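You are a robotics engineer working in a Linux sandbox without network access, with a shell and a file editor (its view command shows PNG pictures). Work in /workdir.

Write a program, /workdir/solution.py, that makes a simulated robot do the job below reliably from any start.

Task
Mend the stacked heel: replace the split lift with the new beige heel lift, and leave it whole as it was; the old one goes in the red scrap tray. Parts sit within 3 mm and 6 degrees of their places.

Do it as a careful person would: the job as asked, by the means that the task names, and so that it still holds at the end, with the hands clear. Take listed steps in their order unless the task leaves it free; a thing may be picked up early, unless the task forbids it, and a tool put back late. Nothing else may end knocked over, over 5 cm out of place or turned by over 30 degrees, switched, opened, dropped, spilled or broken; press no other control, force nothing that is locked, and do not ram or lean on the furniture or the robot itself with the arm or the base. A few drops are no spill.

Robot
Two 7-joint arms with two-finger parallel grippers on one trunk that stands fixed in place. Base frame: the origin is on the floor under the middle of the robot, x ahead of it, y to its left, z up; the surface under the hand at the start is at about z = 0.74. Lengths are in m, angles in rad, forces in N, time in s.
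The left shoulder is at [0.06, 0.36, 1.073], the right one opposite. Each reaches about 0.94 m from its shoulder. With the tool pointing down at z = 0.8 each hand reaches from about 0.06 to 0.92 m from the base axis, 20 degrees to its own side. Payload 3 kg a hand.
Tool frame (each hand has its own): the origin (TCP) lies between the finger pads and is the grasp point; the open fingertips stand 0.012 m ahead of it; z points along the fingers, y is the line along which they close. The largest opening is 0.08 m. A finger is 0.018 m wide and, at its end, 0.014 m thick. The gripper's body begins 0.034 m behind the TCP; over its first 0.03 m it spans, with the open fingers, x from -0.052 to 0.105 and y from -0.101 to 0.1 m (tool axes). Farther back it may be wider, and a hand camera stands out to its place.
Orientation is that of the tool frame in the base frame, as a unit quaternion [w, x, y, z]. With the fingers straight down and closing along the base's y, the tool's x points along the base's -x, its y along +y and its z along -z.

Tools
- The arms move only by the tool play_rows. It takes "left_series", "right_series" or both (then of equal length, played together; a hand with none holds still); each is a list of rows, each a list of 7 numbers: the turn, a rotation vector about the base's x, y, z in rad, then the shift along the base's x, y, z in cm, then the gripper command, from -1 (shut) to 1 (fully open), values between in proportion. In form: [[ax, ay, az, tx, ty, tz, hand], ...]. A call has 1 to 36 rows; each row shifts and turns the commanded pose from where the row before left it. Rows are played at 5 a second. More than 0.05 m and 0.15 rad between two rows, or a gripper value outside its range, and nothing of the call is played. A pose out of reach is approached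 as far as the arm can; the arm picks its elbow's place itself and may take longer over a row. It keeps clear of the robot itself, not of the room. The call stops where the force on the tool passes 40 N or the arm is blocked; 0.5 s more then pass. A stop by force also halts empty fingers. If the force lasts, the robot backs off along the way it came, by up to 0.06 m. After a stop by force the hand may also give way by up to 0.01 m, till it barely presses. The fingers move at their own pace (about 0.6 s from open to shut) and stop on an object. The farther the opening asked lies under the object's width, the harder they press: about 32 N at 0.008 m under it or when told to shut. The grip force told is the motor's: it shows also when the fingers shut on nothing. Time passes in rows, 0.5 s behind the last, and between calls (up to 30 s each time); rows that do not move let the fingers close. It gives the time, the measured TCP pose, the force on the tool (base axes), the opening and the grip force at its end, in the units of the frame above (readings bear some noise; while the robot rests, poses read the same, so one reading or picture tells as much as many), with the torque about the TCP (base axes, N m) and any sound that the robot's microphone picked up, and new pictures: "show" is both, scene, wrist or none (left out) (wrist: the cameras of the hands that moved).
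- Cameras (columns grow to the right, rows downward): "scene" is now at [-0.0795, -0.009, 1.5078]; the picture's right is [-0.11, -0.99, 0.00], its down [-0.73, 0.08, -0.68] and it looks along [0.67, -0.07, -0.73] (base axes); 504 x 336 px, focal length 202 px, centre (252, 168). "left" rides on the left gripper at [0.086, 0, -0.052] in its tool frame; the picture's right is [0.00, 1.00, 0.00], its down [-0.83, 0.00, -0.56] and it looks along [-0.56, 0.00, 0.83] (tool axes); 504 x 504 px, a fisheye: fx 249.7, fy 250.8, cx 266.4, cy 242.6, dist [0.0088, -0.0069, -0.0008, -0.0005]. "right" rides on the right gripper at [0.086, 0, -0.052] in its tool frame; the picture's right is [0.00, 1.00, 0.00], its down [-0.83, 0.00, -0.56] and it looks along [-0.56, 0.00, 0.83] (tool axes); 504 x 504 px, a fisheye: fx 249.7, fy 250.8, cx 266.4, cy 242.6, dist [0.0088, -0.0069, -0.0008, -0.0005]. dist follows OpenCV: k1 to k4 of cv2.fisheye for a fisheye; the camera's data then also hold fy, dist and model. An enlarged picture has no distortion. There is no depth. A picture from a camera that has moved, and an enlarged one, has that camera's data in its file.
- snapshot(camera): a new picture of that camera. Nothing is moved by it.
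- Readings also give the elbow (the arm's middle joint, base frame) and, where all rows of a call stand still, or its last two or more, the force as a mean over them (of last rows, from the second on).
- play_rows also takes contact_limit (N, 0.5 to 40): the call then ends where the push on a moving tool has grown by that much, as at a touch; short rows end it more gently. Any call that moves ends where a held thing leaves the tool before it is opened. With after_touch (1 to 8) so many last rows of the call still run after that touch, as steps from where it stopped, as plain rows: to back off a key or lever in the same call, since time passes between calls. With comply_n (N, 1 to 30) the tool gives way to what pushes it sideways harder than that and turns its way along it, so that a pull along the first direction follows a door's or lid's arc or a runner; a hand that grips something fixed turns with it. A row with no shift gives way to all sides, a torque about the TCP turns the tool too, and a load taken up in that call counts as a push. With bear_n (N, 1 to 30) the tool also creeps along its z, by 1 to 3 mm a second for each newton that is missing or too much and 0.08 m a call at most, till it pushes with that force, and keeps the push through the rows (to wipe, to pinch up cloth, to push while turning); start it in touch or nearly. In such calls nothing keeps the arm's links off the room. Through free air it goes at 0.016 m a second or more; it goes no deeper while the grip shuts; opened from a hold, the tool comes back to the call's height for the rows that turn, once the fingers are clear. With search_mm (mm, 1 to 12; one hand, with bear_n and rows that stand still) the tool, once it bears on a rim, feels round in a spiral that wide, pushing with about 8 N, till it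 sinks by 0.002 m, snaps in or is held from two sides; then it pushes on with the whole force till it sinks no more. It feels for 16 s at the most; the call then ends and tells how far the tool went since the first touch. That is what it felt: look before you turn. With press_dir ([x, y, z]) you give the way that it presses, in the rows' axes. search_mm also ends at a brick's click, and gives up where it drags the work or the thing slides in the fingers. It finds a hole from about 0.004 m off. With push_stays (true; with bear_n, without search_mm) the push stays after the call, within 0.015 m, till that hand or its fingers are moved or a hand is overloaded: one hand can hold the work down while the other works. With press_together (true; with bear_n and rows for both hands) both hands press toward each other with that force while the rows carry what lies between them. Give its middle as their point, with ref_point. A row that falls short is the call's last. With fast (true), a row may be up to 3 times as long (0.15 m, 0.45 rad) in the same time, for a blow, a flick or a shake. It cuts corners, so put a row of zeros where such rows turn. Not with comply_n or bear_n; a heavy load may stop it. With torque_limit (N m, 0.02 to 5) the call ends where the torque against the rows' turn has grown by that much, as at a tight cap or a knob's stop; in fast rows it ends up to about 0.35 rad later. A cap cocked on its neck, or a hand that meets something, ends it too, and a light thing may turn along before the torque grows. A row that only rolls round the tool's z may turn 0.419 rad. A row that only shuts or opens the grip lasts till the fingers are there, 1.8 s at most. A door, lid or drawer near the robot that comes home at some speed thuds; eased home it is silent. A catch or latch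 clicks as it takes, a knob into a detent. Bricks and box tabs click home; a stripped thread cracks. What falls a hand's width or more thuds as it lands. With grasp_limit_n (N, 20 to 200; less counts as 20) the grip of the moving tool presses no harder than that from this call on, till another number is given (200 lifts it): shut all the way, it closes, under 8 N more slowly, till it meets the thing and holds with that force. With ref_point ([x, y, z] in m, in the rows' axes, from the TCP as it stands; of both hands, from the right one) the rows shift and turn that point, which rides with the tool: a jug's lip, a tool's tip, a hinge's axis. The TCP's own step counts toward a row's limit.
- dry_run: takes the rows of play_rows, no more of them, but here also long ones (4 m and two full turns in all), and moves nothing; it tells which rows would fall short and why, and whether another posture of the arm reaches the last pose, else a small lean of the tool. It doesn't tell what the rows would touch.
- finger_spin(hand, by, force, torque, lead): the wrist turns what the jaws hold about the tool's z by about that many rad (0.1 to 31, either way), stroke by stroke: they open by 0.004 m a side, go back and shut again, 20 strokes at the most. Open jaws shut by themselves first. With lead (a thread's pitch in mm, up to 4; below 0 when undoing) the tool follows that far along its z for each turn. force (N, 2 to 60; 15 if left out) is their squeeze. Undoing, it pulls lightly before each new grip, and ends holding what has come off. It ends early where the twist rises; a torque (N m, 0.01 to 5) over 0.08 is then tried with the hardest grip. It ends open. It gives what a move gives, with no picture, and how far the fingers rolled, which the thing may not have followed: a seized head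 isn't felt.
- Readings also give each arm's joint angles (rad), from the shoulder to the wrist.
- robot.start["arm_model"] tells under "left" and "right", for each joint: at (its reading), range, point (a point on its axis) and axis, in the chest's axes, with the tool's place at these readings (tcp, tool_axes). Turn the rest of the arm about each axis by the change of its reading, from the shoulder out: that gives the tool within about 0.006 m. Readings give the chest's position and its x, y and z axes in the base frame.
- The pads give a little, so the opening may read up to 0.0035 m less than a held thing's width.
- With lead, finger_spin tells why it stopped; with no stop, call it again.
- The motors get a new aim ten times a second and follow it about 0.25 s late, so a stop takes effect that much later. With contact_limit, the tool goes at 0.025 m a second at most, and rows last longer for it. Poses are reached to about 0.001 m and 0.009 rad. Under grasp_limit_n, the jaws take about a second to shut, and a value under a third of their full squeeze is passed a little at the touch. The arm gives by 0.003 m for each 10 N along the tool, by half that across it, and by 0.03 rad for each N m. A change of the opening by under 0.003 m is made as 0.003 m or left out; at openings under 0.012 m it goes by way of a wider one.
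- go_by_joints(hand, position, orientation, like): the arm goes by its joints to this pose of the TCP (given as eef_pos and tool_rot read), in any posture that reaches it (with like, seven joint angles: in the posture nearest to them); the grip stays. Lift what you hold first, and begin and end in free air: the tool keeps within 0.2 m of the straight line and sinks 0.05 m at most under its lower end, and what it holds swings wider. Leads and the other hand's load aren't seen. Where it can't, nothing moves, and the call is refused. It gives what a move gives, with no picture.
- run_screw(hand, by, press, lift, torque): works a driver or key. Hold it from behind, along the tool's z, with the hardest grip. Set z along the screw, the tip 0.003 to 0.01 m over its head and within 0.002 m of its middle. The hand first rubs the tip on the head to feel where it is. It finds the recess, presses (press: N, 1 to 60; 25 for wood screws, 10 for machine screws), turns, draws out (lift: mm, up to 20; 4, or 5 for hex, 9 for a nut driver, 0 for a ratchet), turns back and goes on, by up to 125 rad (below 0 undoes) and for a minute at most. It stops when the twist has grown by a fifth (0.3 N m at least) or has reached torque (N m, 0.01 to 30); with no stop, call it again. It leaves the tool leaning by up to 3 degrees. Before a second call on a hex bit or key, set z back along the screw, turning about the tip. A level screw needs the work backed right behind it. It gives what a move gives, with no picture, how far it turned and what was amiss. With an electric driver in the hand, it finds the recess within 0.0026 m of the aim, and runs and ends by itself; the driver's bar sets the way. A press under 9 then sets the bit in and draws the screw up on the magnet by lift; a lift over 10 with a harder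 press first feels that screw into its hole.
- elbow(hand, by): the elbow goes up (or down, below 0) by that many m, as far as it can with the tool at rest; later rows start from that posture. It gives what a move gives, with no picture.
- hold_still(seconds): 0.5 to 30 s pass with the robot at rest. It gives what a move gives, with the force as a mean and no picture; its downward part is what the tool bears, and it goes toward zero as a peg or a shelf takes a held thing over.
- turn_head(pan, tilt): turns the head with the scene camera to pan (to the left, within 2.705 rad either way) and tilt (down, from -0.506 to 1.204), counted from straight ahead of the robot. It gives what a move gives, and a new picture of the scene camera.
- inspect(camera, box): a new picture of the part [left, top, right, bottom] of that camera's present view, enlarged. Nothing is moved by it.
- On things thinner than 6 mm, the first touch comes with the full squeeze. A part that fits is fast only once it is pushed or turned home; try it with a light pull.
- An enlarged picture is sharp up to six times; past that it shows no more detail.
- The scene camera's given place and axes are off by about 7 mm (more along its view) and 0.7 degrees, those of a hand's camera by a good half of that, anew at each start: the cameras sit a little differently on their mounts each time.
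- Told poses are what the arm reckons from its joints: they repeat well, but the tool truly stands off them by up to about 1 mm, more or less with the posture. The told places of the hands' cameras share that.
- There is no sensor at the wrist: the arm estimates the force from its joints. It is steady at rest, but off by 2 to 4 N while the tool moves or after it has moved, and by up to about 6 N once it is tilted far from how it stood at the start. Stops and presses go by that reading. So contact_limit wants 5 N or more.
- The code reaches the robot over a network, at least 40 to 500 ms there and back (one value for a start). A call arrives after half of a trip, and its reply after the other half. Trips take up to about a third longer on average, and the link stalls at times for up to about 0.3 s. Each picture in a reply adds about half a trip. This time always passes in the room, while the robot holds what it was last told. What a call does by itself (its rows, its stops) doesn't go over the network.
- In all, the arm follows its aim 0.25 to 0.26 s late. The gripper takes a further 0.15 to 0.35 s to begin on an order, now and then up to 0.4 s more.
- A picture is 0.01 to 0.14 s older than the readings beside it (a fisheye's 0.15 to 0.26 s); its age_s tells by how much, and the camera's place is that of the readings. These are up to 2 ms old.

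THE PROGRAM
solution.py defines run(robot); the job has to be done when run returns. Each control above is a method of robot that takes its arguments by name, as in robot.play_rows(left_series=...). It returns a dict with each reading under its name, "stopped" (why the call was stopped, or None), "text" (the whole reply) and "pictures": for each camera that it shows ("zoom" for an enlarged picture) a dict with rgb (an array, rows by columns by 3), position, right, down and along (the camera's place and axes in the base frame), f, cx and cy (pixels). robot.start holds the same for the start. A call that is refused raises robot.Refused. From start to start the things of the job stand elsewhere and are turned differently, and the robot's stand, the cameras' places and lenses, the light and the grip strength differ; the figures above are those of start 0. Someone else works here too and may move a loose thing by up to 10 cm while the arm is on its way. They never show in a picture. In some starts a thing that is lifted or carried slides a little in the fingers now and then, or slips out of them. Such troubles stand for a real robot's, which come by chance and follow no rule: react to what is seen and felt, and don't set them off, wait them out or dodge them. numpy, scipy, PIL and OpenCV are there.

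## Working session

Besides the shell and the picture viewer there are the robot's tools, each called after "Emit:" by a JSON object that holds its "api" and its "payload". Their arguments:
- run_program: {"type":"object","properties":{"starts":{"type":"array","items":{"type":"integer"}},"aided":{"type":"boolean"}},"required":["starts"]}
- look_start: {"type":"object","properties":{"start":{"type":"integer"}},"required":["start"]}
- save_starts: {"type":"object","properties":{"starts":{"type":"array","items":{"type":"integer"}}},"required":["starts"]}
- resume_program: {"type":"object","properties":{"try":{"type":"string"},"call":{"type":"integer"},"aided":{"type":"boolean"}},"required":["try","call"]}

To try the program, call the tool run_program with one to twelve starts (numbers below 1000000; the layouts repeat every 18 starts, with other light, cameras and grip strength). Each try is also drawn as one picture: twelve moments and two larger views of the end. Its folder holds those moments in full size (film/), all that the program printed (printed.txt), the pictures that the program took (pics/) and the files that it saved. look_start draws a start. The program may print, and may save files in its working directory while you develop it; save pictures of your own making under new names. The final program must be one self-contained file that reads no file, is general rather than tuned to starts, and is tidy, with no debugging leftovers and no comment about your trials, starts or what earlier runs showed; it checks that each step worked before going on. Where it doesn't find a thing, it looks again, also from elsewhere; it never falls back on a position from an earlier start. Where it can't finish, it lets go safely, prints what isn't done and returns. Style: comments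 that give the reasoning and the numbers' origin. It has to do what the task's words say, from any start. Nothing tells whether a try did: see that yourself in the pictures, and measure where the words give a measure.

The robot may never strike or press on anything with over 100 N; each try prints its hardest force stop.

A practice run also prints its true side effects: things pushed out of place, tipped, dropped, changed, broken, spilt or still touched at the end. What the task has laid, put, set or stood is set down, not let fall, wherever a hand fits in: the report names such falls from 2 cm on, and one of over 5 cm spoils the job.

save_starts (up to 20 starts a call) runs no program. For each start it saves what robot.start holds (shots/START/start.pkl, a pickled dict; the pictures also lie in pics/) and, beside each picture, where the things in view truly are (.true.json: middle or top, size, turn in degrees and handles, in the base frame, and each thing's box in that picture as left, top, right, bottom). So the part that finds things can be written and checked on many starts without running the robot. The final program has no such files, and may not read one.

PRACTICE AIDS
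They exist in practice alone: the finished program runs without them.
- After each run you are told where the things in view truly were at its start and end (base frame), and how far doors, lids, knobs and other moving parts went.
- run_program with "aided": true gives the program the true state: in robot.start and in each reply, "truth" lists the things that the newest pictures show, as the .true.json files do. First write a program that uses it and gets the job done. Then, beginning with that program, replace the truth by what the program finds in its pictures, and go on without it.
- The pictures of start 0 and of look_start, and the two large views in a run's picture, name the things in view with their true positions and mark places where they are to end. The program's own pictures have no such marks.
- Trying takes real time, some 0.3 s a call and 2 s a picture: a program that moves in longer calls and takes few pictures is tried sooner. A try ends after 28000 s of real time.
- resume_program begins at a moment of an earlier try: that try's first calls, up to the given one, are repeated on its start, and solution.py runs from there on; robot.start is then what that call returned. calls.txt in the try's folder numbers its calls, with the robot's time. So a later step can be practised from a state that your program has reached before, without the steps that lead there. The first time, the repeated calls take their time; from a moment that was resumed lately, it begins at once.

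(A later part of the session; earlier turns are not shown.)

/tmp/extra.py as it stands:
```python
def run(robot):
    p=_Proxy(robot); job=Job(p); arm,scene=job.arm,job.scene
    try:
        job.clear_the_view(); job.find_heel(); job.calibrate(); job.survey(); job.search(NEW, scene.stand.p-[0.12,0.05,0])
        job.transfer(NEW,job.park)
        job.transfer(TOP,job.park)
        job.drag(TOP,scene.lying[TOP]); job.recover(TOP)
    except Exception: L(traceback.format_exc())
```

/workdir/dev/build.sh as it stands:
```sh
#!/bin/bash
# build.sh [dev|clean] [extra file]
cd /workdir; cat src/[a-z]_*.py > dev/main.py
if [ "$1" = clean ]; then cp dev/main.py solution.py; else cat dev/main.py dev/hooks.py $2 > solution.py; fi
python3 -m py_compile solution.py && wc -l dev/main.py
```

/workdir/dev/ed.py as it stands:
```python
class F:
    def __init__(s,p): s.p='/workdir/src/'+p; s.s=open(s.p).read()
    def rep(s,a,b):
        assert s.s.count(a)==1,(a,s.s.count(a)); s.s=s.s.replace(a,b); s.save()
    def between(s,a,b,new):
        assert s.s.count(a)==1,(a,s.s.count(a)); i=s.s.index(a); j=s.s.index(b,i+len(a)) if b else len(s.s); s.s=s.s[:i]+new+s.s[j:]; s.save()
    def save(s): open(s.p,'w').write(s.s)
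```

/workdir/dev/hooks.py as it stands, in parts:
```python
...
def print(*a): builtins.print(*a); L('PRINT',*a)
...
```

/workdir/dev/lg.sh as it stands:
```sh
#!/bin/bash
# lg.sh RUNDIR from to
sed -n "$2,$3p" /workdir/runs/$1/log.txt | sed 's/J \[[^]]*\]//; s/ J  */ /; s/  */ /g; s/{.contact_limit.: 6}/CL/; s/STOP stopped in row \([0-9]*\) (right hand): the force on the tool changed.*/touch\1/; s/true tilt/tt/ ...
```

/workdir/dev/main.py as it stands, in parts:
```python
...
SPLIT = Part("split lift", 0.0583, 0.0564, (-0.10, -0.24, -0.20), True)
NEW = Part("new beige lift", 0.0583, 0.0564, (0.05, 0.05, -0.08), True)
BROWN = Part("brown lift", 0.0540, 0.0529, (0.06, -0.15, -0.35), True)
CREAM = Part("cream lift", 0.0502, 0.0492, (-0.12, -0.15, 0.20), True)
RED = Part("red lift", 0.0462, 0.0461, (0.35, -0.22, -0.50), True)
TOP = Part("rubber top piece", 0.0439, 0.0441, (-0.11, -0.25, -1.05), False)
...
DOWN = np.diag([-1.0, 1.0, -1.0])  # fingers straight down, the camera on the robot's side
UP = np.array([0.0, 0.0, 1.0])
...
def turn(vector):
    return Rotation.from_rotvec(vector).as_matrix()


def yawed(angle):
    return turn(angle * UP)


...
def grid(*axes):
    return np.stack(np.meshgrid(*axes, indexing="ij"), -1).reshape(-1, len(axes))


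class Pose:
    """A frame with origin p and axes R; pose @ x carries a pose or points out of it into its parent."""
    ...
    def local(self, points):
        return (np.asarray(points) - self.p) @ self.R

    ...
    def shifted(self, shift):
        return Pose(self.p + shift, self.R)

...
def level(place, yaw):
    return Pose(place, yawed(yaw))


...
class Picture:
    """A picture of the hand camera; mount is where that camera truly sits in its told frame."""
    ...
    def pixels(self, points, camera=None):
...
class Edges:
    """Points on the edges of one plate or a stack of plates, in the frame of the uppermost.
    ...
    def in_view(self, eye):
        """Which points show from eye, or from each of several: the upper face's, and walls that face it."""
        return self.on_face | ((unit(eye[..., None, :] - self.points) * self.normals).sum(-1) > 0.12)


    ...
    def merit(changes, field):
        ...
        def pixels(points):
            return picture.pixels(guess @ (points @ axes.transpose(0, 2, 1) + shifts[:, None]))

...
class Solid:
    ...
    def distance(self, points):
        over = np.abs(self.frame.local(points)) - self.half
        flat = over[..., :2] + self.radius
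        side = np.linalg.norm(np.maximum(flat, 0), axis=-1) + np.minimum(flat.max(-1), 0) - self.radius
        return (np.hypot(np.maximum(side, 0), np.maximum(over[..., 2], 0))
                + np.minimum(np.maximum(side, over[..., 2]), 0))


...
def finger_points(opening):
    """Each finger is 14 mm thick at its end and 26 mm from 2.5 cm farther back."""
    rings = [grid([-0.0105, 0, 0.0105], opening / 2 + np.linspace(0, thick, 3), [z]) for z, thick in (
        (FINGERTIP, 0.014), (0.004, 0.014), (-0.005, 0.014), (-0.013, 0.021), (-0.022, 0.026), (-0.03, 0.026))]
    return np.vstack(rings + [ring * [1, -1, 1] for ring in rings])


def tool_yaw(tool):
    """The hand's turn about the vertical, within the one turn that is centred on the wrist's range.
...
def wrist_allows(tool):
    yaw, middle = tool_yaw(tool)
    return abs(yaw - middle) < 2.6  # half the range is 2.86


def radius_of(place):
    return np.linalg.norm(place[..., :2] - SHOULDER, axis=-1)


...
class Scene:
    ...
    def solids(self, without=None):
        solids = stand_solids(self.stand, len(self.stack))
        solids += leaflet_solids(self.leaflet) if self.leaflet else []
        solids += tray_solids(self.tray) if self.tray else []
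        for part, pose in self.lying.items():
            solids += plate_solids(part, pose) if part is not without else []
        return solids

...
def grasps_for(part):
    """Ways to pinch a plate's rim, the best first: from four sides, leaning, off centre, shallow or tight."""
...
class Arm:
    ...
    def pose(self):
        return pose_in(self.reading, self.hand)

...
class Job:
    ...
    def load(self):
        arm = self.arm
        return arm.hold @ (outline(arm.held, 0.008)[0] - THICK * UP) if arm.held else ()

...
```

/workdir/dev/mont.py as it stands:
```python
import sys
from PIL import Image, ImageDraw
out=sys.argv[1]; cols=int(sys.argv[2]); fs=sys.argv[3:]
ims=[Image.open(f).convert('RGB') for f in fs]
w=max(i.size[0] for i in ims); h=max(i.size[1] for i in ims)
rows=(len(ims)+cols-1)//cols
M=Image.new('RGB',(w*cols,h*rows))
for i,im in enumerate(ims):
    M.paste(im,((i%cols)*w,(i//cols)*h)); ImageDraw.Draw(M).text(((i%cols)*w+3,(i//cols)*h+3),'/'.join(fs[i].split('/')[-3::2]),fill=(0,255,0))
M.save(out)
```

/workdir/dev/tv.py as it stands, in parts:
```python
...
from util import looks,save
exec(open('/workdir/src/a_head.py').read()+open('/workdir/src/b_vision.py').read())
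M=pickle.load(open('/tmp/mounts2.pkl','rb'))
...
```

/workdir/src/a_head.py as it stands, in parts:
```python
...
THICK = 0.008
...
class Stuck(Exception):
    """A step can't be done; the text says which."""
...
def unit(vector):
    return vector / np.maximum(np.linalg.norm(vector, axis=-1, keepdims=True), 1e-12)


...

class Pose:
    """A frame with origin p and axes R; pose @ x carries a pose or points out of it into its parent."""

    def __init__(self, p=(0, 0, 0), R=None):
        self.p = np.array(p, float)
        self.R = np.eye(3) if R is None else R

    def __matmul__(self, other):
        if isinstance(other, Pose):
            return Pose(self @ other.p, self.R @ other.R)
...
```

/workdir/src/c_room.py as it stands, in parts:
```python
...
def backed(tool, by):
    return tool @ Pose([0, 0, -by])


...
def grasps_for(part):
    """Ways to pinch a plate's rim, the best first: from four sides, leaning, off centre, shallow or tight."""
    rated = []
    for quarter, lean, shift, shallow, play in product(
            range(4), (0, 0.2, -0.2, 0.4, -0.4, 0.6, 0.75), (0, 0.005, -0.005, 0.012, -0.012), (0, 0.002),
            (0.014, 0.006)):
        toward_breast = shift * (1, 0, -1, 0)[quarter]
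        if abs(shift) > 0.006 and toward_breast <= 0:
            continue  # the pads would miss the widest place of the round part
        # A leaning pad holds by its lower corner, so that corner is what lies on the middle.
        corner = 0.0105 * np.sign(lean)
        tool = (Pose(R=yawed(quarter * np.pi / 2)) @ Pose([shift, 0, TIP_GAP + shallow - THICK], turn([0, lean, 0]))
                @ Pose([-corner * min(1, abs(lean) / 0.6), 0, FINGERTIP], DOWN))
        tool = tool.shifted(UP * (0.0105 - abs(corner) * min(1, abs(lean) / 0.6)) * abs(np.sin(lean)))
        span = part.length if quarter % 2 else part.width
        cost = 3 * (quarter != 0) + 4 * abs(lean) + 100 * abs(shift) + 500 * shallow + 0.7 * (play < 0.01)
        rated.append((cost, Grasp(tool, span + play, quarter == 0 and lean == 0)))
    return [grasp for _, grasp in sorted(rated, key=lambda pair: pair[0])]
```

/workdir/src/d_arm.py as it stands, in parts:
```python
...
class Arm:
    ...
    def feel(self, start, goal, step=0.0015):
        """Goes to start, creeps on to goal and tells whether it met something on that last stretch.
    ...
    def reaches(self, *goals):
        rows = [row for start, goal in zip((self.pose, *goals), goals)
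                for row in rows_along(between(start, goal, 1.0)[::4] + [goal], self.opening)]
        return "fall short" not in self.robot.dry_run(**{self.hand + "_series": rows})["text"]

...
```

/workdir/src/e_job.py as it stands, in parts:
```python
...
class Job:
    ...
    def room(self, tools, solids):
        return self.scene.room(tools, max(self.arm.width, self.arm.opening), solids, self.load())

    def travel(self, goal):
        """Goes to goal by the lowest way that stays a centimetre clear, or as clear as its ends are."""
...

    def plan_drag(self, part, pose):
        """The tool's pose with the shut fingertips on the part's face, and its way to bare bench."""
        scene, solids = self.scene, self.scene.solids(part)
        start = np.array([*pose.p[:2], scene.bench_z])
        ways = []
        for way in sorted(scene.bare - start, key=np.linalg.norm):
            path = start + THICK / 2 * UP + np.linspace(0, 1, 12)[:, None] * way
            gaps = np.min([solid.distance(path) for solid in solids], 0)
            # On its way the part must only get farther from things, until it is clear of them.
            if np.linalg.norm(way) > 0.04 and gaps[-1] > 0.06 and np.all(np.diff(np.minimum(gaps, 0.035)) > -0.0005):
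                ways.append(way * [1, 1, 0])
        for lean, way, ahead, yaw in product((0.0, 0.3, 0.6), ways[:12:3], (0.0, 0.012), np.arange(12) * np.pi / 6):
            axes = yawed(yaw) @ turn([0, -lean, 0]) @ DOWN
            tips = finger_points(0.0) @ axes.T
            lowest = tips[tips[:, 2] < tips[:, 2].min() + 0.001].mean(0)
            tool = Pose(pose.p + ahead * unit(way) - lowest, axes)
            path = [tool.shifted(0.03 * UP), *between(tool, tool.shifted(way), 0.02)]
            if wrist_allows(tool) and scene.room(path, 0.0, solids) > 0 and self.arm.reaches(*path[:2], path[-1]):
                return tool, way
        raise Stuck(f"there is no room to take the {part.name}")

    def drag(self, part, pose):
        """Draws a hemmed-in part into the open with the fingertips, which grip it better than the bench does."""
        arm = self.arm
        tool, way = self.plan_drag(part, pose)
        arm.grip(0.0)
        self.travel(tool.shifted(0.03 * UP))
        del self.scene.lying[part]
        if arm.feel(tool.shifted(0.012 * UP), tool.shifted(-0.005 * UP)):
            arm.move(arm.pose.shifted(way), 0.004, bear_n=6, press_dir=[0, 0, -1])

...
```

```bash
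cd /workdir && cat > dev/off.py <<'E'
import sys,pickle,numpy as np,cv2,types
sys.path.insert(0,'/workdir/dev')
from main import *
import main
PARTS={p.name:p for p in (SPLIT,NEW,BROWN,CREAM,RED,TOP)}
def dec(x):
    if isinstance(x,str) and x.startswith('__part'): return PARTS[x[6:]]
    if isinstance(x,dict):
        if '__pose' in x: return Pose(x['__pose'][0],np.array(x['__pose'][1]))
        if '__arr' in x: return np.array(x['__arr'],np.float32 if x['f32'] else float)
        return {dec(k):dec(v) for k,v in x.items()}
    return [dec(v) for v in x] if isinstance(x,list) else x
def state(run,call=1e9):
    f=open('/workdir/runs/%s/states.pkl'%run,'rb'); st=None
    try:
        while True:
            n,s=pickle.load(f)
            if n<=call: st=s
    except EOFError: pass
    st=dec(st)
    class R:
        start=pickle.load(open('/workdir/shots/0/start.pkl','rb'))
    job=Job(R); vars(job.scene).update(st['scene']); vars(job.arm).update(st['arm']); vars(job).update(st['job'])
    job.arm.reaches=lambda *a: all(radius_of(p@np.array([0,0,-0.25]))<0.8 for p in a)
    return job
def fit_of(run,n):
    f=pickle.load(open('/workdir/runs/%s/fit%03d.pkl'%(run,n),'rb')); shot=dict(f['shot']); shot['rgb']=cv2.imdecode(shot['rgb'],1)
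    pic=Picture(shot,Pose()); pic.camera=Pose(*f['camera']); f['pic']=pic; f['plates']=[PARTS[p] for p in f['plates']]; f['pose']=Pose(*f['pose']); f['guess']=Pose(*f['guess'])
    return f
def draw(pic,plates,pose,im=None,col=(0,255,0)):
    im=cv2.cvtColor(pic.shot['rgb'],cv2.COLOR_RGB2BGR) if im is None else im
    e=Edges(plates,0.002); k=e.in_view(pose.local(pic.camera.p))
    for u in pic.pixels(pose@e.points[k]): cv2.circle(im,(int(u[0]*4-2),int(u[1]*4-2)),3,col,-1,cv2.LINE_AA,2)
    return im
def plan_view(job,path):
    sc=job.scene; g=grid(np.arange(0.2,1.0,0.002),np.arange(-0.45,0.45,0.002),[0.0]); im=np.full((400,450,3),255,np.uint8)
    for z,c in((0.1,(220,220,220)),(0.004,(120,120,120))):
        d=np.min([s.distance(g+[0,0,sc.bench_z+z]) for s in sc.solids()],0).reshape(400,450); im[d<0]=c
    for p in sc.bare: cv2.circle(im,(int((p[1]+0.45)/0.002),int((p[0]-0.2)/0.002)),1,(0,160,0),-1)
    im=im[::-1,::-1].copy()
    if path: cv2.imwrite(path,im)
    return im
E
python3 - <<'E'
import sys; sys.path.insert(0,'/workdir/dev')
from off import *
job=state('025_start0'); sc=job.scene
sc.lying[NEW]=level([0.5426,0.1034,0.7487],0.878)
plan_view(job,'/tmp/p.png')
E
ls runs/025_start0/pics | grep right; python3 dev/mont.py /tmp/m.png 3 /tmp/p.png $(ls runs/025_start0/pics/*right.png | tail -2)
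```

```text
000_right.json
000_right.png
007_right.json
007_right.png
037_right.json
037_right.png
040_right.json
040_right.png
```

View /tmp/m.png

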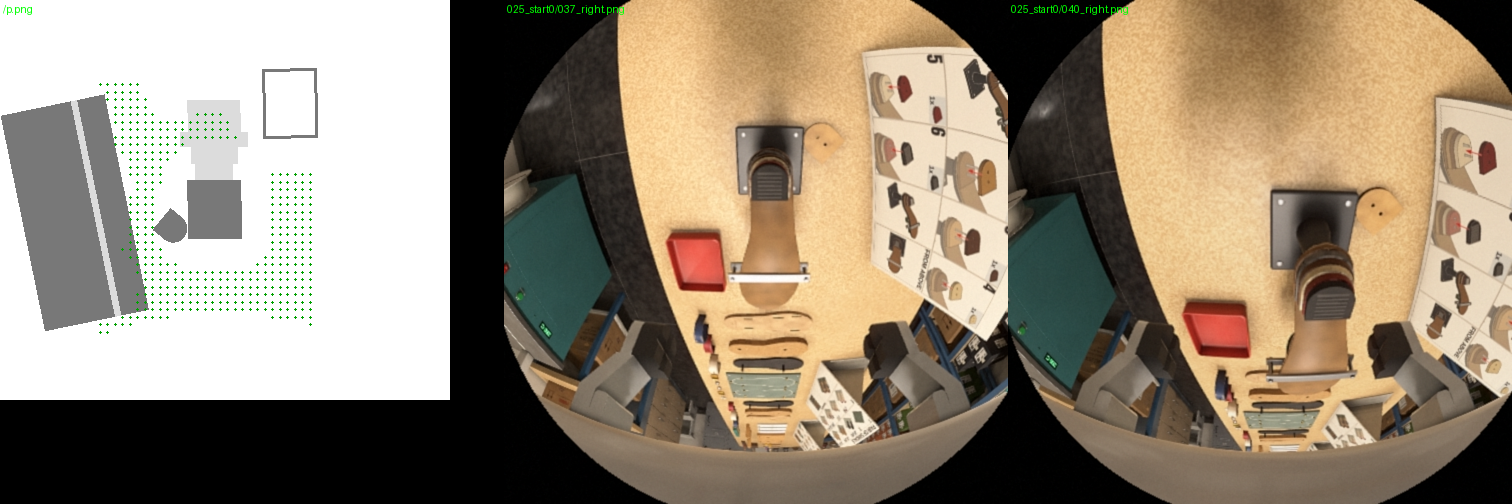

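```bash
cd /workdir && cat > /tmp/t.py <<'E'
import sys,time; sys.path.insert(0,'/workdir/dev')
from off import *
job=state('025_start0'); sc=job.scene
pose=level([0.5426,0.1034,0.7487],0.878); sc.lying[NEW]=pose
solids=sc.solids(NEW); rng=np.random.default_rng(0); res=[]; t=time.time()
for i in range(4000):
    yaw=rng.uniform(-np.pi,np.pi); l=rng.uniform(0,0.8); d=rng.uniform(0,2*np.pi); off=rng.normal(size=2); off=0.018*off/np.linalg.norm(off)
    axes=turn(l*np.array([-np.sin(d),np.cos(d),0]))@yawed(yaw)@DOWN
    tips=finger_points(0.0)@axes.T; lowest=tips[tips[:,2]<tips[:,2].min()+0.001].mean(0)
    tool=Pose(pose.p+[*off,0]-lowest,axes)
    y,m=tool_yaw(tool)
    res.append((sc.room([tool.shifted(0.004*UP)],0.0,solids),np.degrees(yaw),l,np.degrees(d),*off,y-m))
print(time.time()-t)
res=np.array(res); res=res[np.argsort(-res[:,0])]; np.set_printoptions(suppress=True,precision=3,linewidth=150)
print(res[:8]); ok=res[np.abs(res[:,6])<2.6]; print(ok[:12]); print((ok[:,0]>0).sum())
best=[]
for g in grasps_for(NEW):
    tool=pose@g.tool
    if wrist_allows(tool): best.append((sc.room([tool],g.opening,solids),g))
print(max(b[0] for b in best))
E
python3 /tmp/t.py
```

```text
7.057195425033569
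[[  0.007  88.706   0.48  194.379  -0.018  -0.001  -0.021]
 [  0.006  79.817   0.302 167.204  -0.014   0.011  -0.172]
 [  0.002 -25.179   0.432 221.98   -0.006   0.017  -2.007]
 [  0.002 -62.255   0.459 230.199  -0.011   0.015  -2.671]
 [  0.002 -36.914   0.534 122.409  -0.006  -0.017  -2.175]
 [  0.001 -36.691   0.215  32.762  -0.018   0.002  -2.216]
 [  0.001 -30.088   0.107  89.848  -0.018   0.003  -2.084]
 [  0.001  94.363   0.489 168.978  -0.018  -0.003   0.098]]
[[  0.007  88.706   0.48  194.379  -0.018  -0.001  -0.021]
 [  0.006  79.817   0.302 167.204  -0.014   0.011  -0.172]
 [  0.002 -25.179   0.432 221.98   -0.006   0.017  -2.007]
 [  0.002 -36.914   0.534 122.409  -0.006  -0.017  -2.175]
 [  0.001 -36.691   0.215  32.762  -0.018   0.002  -2.216]
 [  0.001 -30.088   0.107  89.848  -0.018   0.003  -2.084]
 [  0.001  94.363   0.489 168.978  -0.018  -0.003   0.098]
 [  0.001 -14.933   0.563 215.518  -0.004   0.018  -1.833]
 [  0.001 -51.368   0.087   1.952  -0.017  -0.004  -2.473]
 [  0.001  93.317   0.485 155.985  -0.017   0.004   0.071]
 [  0.001 -51.572   0.462 358.909   0.005   0.017  -2.474]
 [  0.001 -37.512   0.38  215.647   0.007   0.016  -2.204]]
13
-0.0038540241657148227
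```

```bash
cd /workdir && python3 - <<'E'
import sys; sys.path.insert(0,'/workdir/dev')
from ed import F
e=F('e_job.py')
e.between('    def plan_drag(self','    def drag(self','''    def plan_drag(self, part, pose):
        """The tool's pose with the shut fingertips near the part's rim, and a way from there into the open."""
        scene, solids = self.scene, self.scene.solids(part)
        compass = [yawed(angle)[:, 0] for angle in np.arange(16) * np.pi / 8]
        start, ways, tools = np.array([*pose.p[:2], scene.bench_z + THICK / 2]), [], []
        for out in compass:
            path = start + np.linspace(0, 0.06, 12)[:, None] * out
            gaps = np.min([solid.distance(path) for solid in solids], 0)
            # The part must stay on the bench and come no nearer to what it touches.
            if (np.linalg.norm(scene.bare - path[-1], axis=1).min() < 0.04
                    and np.all(np.diff(np.minimum(gaps, 0.5 * part.length)) > -0.001)):
                ways.append((gaps[-1], 0.06 * out))
        for lean, out, yaw in product((0.0, 0.25, 0.5, 0.7), compass[::2], np.arange(24) * np.pi / 12):
            axes = turn(lean * np.cross(UP, out)) @ yawed(yaw) @ DOWN
            tips = finger_points(0.0) @ axes.T
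            lowest = tips[tips[:, 2] < tips[:, 2].min() + 0.001].mean(0)
            tool = Pose(pose @ (0.32 * part.width * unit(out @ pose.R * [1, 1, 0])) - lowest, axes)
            if wrist_allows(tool):
                tools.append((min(scene.room([tool], 0.0, solids), 0.006) - 0.004 * lean, tool))
        for tool, way in product(best_first(tools)[:40], best_first(ways)):
            path = [backed(tool, 0.03), *between(tool, tool.shifted(way), 0.02)]
            if scene.room(path, 0.0, solids) > 0 and self.arm.reaches(*path[:2], path[-1]):
                return tool, way
        raise Stuck(f"there is no room to take the {part.name}")

''')
e.rep('''        self.travel(tool.shifted(0.03 * UP))
        del self.scene.lying[part]
        if arm.feel(tool.shifted(0.012 * UP), tool.shifted(-0.005 * UP)):''','''        self.travel(backed(tool, 0.03))
        del self.scene.lying[part]
        if arm.feel(backed(tool, 0.012), tool.shifted(-0.005 * UP)):''')
a=F('a_head.py')
a.rep('''class Pose:
''','''def best_first(rated):
    """The things of (merit, thing) pairs, by falling merit."""
    return [thing for _, thing in sorted(rated, key=lambda pair: -pair[0])]


class Pose:
''')
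c=F('c_room.py')
c.rep("rated.append((cost, Grasp","rated.append((-cost, Grasp")
c.rep("return [grasp for _, grasp in sorted(rated, key=lambda pair: pair[0])]","return best_first(rated)")
E
dev/build.sh dev /tmp/extra.py
```

```text
1346 dev/main.py
```

Emit:
{"api": "run_program", "payload": {"starts": [0], "aided": true}}

```text
start 0: the program ran to its end; ended at 173 s after 85 calls; force stops 0; side effects: none; picture: runs/026_start0/film.png
truly, at the start (base frame, m): heel lift middle [0.542, 0.104, 0.744], turned 50.0 degrees; heel lift middle [0.57, 0.02, 0.852], turned 0.0 degrees; heel lift middle [0.57, 0.02, 0.86], turned 0.0 degrees; heel lift middle [0.57, 0.02, 0.868], turned 0.0 degrees; rubber top piece middle [0.57, 0.02, 0.876], turned 0.0 degrees; split lift middle [0.57, 0.02, 0.844], turned 0.0 degrees; red scrap tray top [0.79, -0.13, 0.744], turned 0.0 degrees; heel leaflet middle [0.574, 0.298, 0.873], turned 11.0 degrees; scrap tray middle [0.79, -0.13, 0.755], turned 0.0 degrees
truly, at the end (base frame, m): heel lift middle [0.38, 0.026, 0.744], turned -28.0 degrees; heel lift middle [0.57, 0.02, 0.852], turned 0.0 degrees; heel lift middle [0.57, 0.02, 0.86], turned 0.0 degrees; heel lift middle [0.57, 0.02, 0.868], turned 0.0 degrees; rubber top piece middle [0.535, -0.185, 0.744], turned 1.0 degrees; split lift middle [0.57, 0.02, 0.844], turned 0.0 degrees; red scrap tray top [0.79, -0.13, 0.744], turned 0.0 degrees; scrap tray middle [0.79, -0.13, 0.755], turned 0.0 degrees
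```

```bash
cd /workdir && r=026_start0; n=$(grep -n '>transfer' runs/$r/log.txt | head -1 | cut -d: -f1); dev/lg.sh $r $n 300 | grep -v -E '^ ?[<>](close_on|measure|spot|looks)|dry|\^\^|File' | awk '/>drag/{c=17} c>0{print;c--} /Error|Stuck/{print}'
```

```text
 >drag new beige lift P(0.5426 0.1032 0.7484 y50.4 t0.1)
 >plan_drag new beige lift P(0.5426 0.1032 0.7484 y50.4 t0.1)
 <plan_drag (T(0.5383 0.1110 0.7672 y90 t29), [-0.06 0. 0. ])
 #35 t56.8 r 1 T(0.4905 -0.0303 0.9813 y-0 t0) w0.0000 F [0.4, 0.3, -0.3] 
 #36 t61.1 r 18 T(0.5284 0.1216 0.7930 y90 t29) w0.0000 F [2.4, 0.1, -1.7] 
 #37 t62.9 r 5 T(0.5338 0.1147 0.7778 y90 t28) w0.0000 F [1.0, -1.2, -2.2] 
 #38 t66.0 r 15 CL T(0.5379 0.1132 0.7671 y90 t29) w0.0000 F [3.0, 1.5, -0.1] touch12
 #39 t70.1 r 17 {'bear_n': 6, 'press_dir': [0, 0, -1]} T(0.4775 0.1146 0.7669 y90 t29) w0.0000 F [2.7, 2.3, 5.8] 
 >recover new beige lift
 #40 t72.0 r 6 T(0.4774 0.1132 0.7928 y90 t29) w0.0000 F [1.3, 1.7, -2.4] 
 >search new beige lift [0.4775 0.1146 0.7669]
 #41 t73.5 r 1 T(0.4773 0.1132 0.7927 y90 t29) w0.0800 F [1.3, 1.6, -2.5] 
 >overlook [0.4775 0.1146 0.7404] 0.0000
 #42 t78.3 r 20 T(0.5171 0.1146 0.9810 y0 t0) w0.0800 F [0.8, -1.3, -1.1] 
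 FIT007 new beige lift 1 ['FLAT'] P(0.4830 0.1054 0.7484 y50.5 t0.0) q0.89 err [ 1. -0.6 0.4] yaw 0.5 tt 0 tint [ 0.03 -0. -0.21]
 >pick_up new beige lift
 >plan_grasp new beige lift P(0.4830 0.1054 0.7484 y50.5 t0.0)
>drag rubber top piece P(0.5758 -0.1699 0.7482 y0.4 t0.1)
 >plan_drag rubber top piece P(0.5758 -0.1699 0.7482 y0.4 t0.1)
 <plan_drag (T(0.5899 -0.1699 0.7602 y0 t0), [-0.0554 -0.023 0. ])
 #76 t155.3 r 1 T(0.5753 -0.1695 0.7993 y0 t0) w0.0000 F [0.6, -1.8, -0.7] 
 #77 t156.6 r 3 T(0.5895 -0.1700 0.7898 y0 t0) w0.0000 F [0.2, 0.0, 0.0] 
 #78 t158.3 r 5 T(0.5901 -0.1696 0.7729 y-0 t0) w0.0000 F [1.0, -0.8, -0.8] 
 #79 t161.2 r 15 CL T(0.5900 -0.1705 0.7610 y0 t0) w0.0000 F [0.3, -2.0, -0.2] touch11
 #80 t165.4 r 17 {'bear_n': 6, 'press_dir': [0, 0, -1]} T(0.5361 -0.1917 0.7609 y0 t1) w0.0000 F [4.4, 0.4, 6.8] 
>recover rubber top piece
 #81 t167.3 r 6 T(0.5345 -0.1930 0.7876 y0 t0) w0.0000 F [0.7, -2.1, -2.2] 
 >search rubber top piece [ 0.5361 -0.1917 0.7609]
 #82 t169.0 r 1 T(0.5344 -0.1931 0.7875 y0 t0) w0.0800 F [0.5, -2.5, -2.3] 
 >overlook [ 0.5361 -0.1917 0.7404] 0.0000
 #83 t171.5 r 9 T(0.5766 -0.1911 0.9807 y0 t0) w0.0800 F [1.0, 0.7, -1.8] 
 FIT012 rubber top piece 1 ['FLAT'] P(0.5363 -0.1858 0.7484 y0.9 t0.0) q0.89 err [ 1.3 -0.8 0.4] yaw -0.1 tt 0 tint [-0.13 -0.28 -1.11]
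```

```bash
cd /workdir; ls; wc -l src/*; cat src/a_head.py
```

```text
__pycache__
dev
pics
runs
shots
solution.py
src
start0
  131 src/a_head.py
  397 src/b_vision.py
  183 src/c_room.py
   92 src/d_arm.py
  543 src/e_job.py
 1346 total
"""Mend a stacked heel: swap its split lift for the new beige one.

The heel is a stack of D-shaped plates on two pins, closed by a push-fit rubber top piece, and the split
lift is the lowest. The right arm takes the stack off plate by plate and parks the good plates on the
bench, lays the split lift in the scrap tray, threads the new lift and the parked plates on in their old
order and presses the top piece home. The left arm only gets out of the way.

Everything is found with the right hand's camera, whose mounting error is first worked out on the heel.
Lengths are in m, angles in rad, forces in N.
"""
from collections import namedtuple
from contextlib import suppress
from itertools import product

import cv2
import numpy as np
from scipy.optimize import least_squares
from scipy.spatial.transform import Rotation

# A plate is a half disc with straight sides that end at the flat breast. Its frame lies in the middle of
# its upper face, x toward the breast. Sizes are measured between the edges that the camera sees. The tint
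# is (log red/green, log green/blue, log brightness) less the bench's, so the camera's gain and cast cancel.
Part = namedtuple("Part", "name length width tint holes")
SPLIT = Part("split lift", 0.0583, 0.0564, (-0.10, -0.24, -0.20), True)
NEW = Part("new beige lift", 0.0583, 0.0564, (0.05, 0.05, -0.08), True)
BROWN = Part("brown lift", 0.0540, 0.0529, (0.06, -0.15, -0.35), True)
CREAM = Part("cream lift", 0.0502, 0.0492, (-0.12, -0.15, 0.20), True)
RED = Part("red lift", 0.0462, 0.0461, (0.35, -0.22, -0.50), True)
TOP = Part("rubber top piece", 0.0439, 0.0441, (-0.11, -0.25, -1.05), False)
OLD_STACK = (SPLIT, BROWN, CREAM, RED, TOP)  # from the seat upward
NEW_STACK = (NEW, BROWN, CREAM, RED, TOP)
THICK = 0.008
HOLE_X, HOLE_RADIUS = 0.0089, 0.00275

BENCH_Z = 0.74  # as given; a touch on the heel refines it
SEAT_HEIGHT, PIN_HEIGHT, HEEL_HEIGHT = 0.100, 0.137, 0.140  # over the bench, measured on the stand
PLATE_X, PLATE_HALF_WIDTH, PLATE_HEIGHT = (-0.050, 0.068), 0.054, 0.012  # its base, from the heel's axis
TRAY_SIZE = (0.140, 0.110, 0.030)
TRAY_WALL, TRAY_FLOOR = 0.006, 0.004
LEAFLET_WIDTH, LEAFLET_HEIGHT, LEAFLET_DEPTH, LEAFLET_LEAN = 0.42, 0.265, 0.193, 0.47

SHOULDER = np.array([0.06, -0.36])
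DOWN = np.diag([-1.0, 1.0, -1.0])  # fingers straight down, the camera on the robot's side
UP = np.array([0.0, 0.0, 1.0])
FINGERTIP = 0.012  # ahead of the TCP
MAX_OPENING = 0.08


class Slipped(Exception):
    """The held part has left the fingers."""


class Blocked(Exception):
    """A move that should have been free has met something."""


class Stuck(Exception):
    """A step can't be done; the text says which."""


# ---------------------------------------------------------------- frames

def turn(vector):
    return Rotation.from_rotvec(vector).as_matrix()


def yawed(angle):
    return turn(angle * UP)


def turn_vector(matrix):
    return Rotation.from_matrix(matrix).as_rotvec()


def unit(vector):
    return vector / np.maximum(np.linalg.norm(vector, axis=-1, keepdims=True), 1e-12)


def wrapped(angle):
    return (angle + np.pi) % (2 * np.pi) - np.pi


def grid(*axes):
    return np.stack(np.meshgrid(*axes, indexing="ij"), -1).reshape(-1, len(axes))


def best_first(rated):
    """The things of (merit, thing) pairs, by falling merit."""
    return [thing for _, thing in sorted(rated, key=lambda pair: -pair[0])]


class Pose:
    """A frame with origin p and axes R; pose @ x carries a pose or points out of it into its parent."""

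    def __init__(self, p=(0, 0, 0), R=None):
        self.p = np.array(p, float)
        self.R = np.eye(3) if R is None else R

    def __matmul__(self, other):
        if isinstance(other, Pose):
            return Pose(self @ other.p, self.R @ other.R)
        return np.asarray(other) @ self.R.T + self.p

    def local(self, points):
        return (np.asarray(points) - self.p) @ self.R

    def inverse(self):
        return Pose(-self.p @ self.R, self.R.T)

    def shifted(self, shift):
        return Pose(self.p + shift, self.R)

    def changed(self, by):
        """Shifted by by[:3] and turned by by[3:6], in its own axes."""
        return self @ Pose(by[:3], turn(by[3:6]))

    def at_height(self, z):
        return Pose([*self.p[:2], z], self.R)

    @property
    def yaw(self):
        return np.arctan2(self.R[1, 0] - self.R[0, 1], self.R[0, 0] + self.R[1, 1])

    @property
    def tilt(self):
        return np.arccos(np.clip(self.R[2, 2], -1, 1))


def level(place, yaw):
    return Pose(place, yawed(yaw))
```

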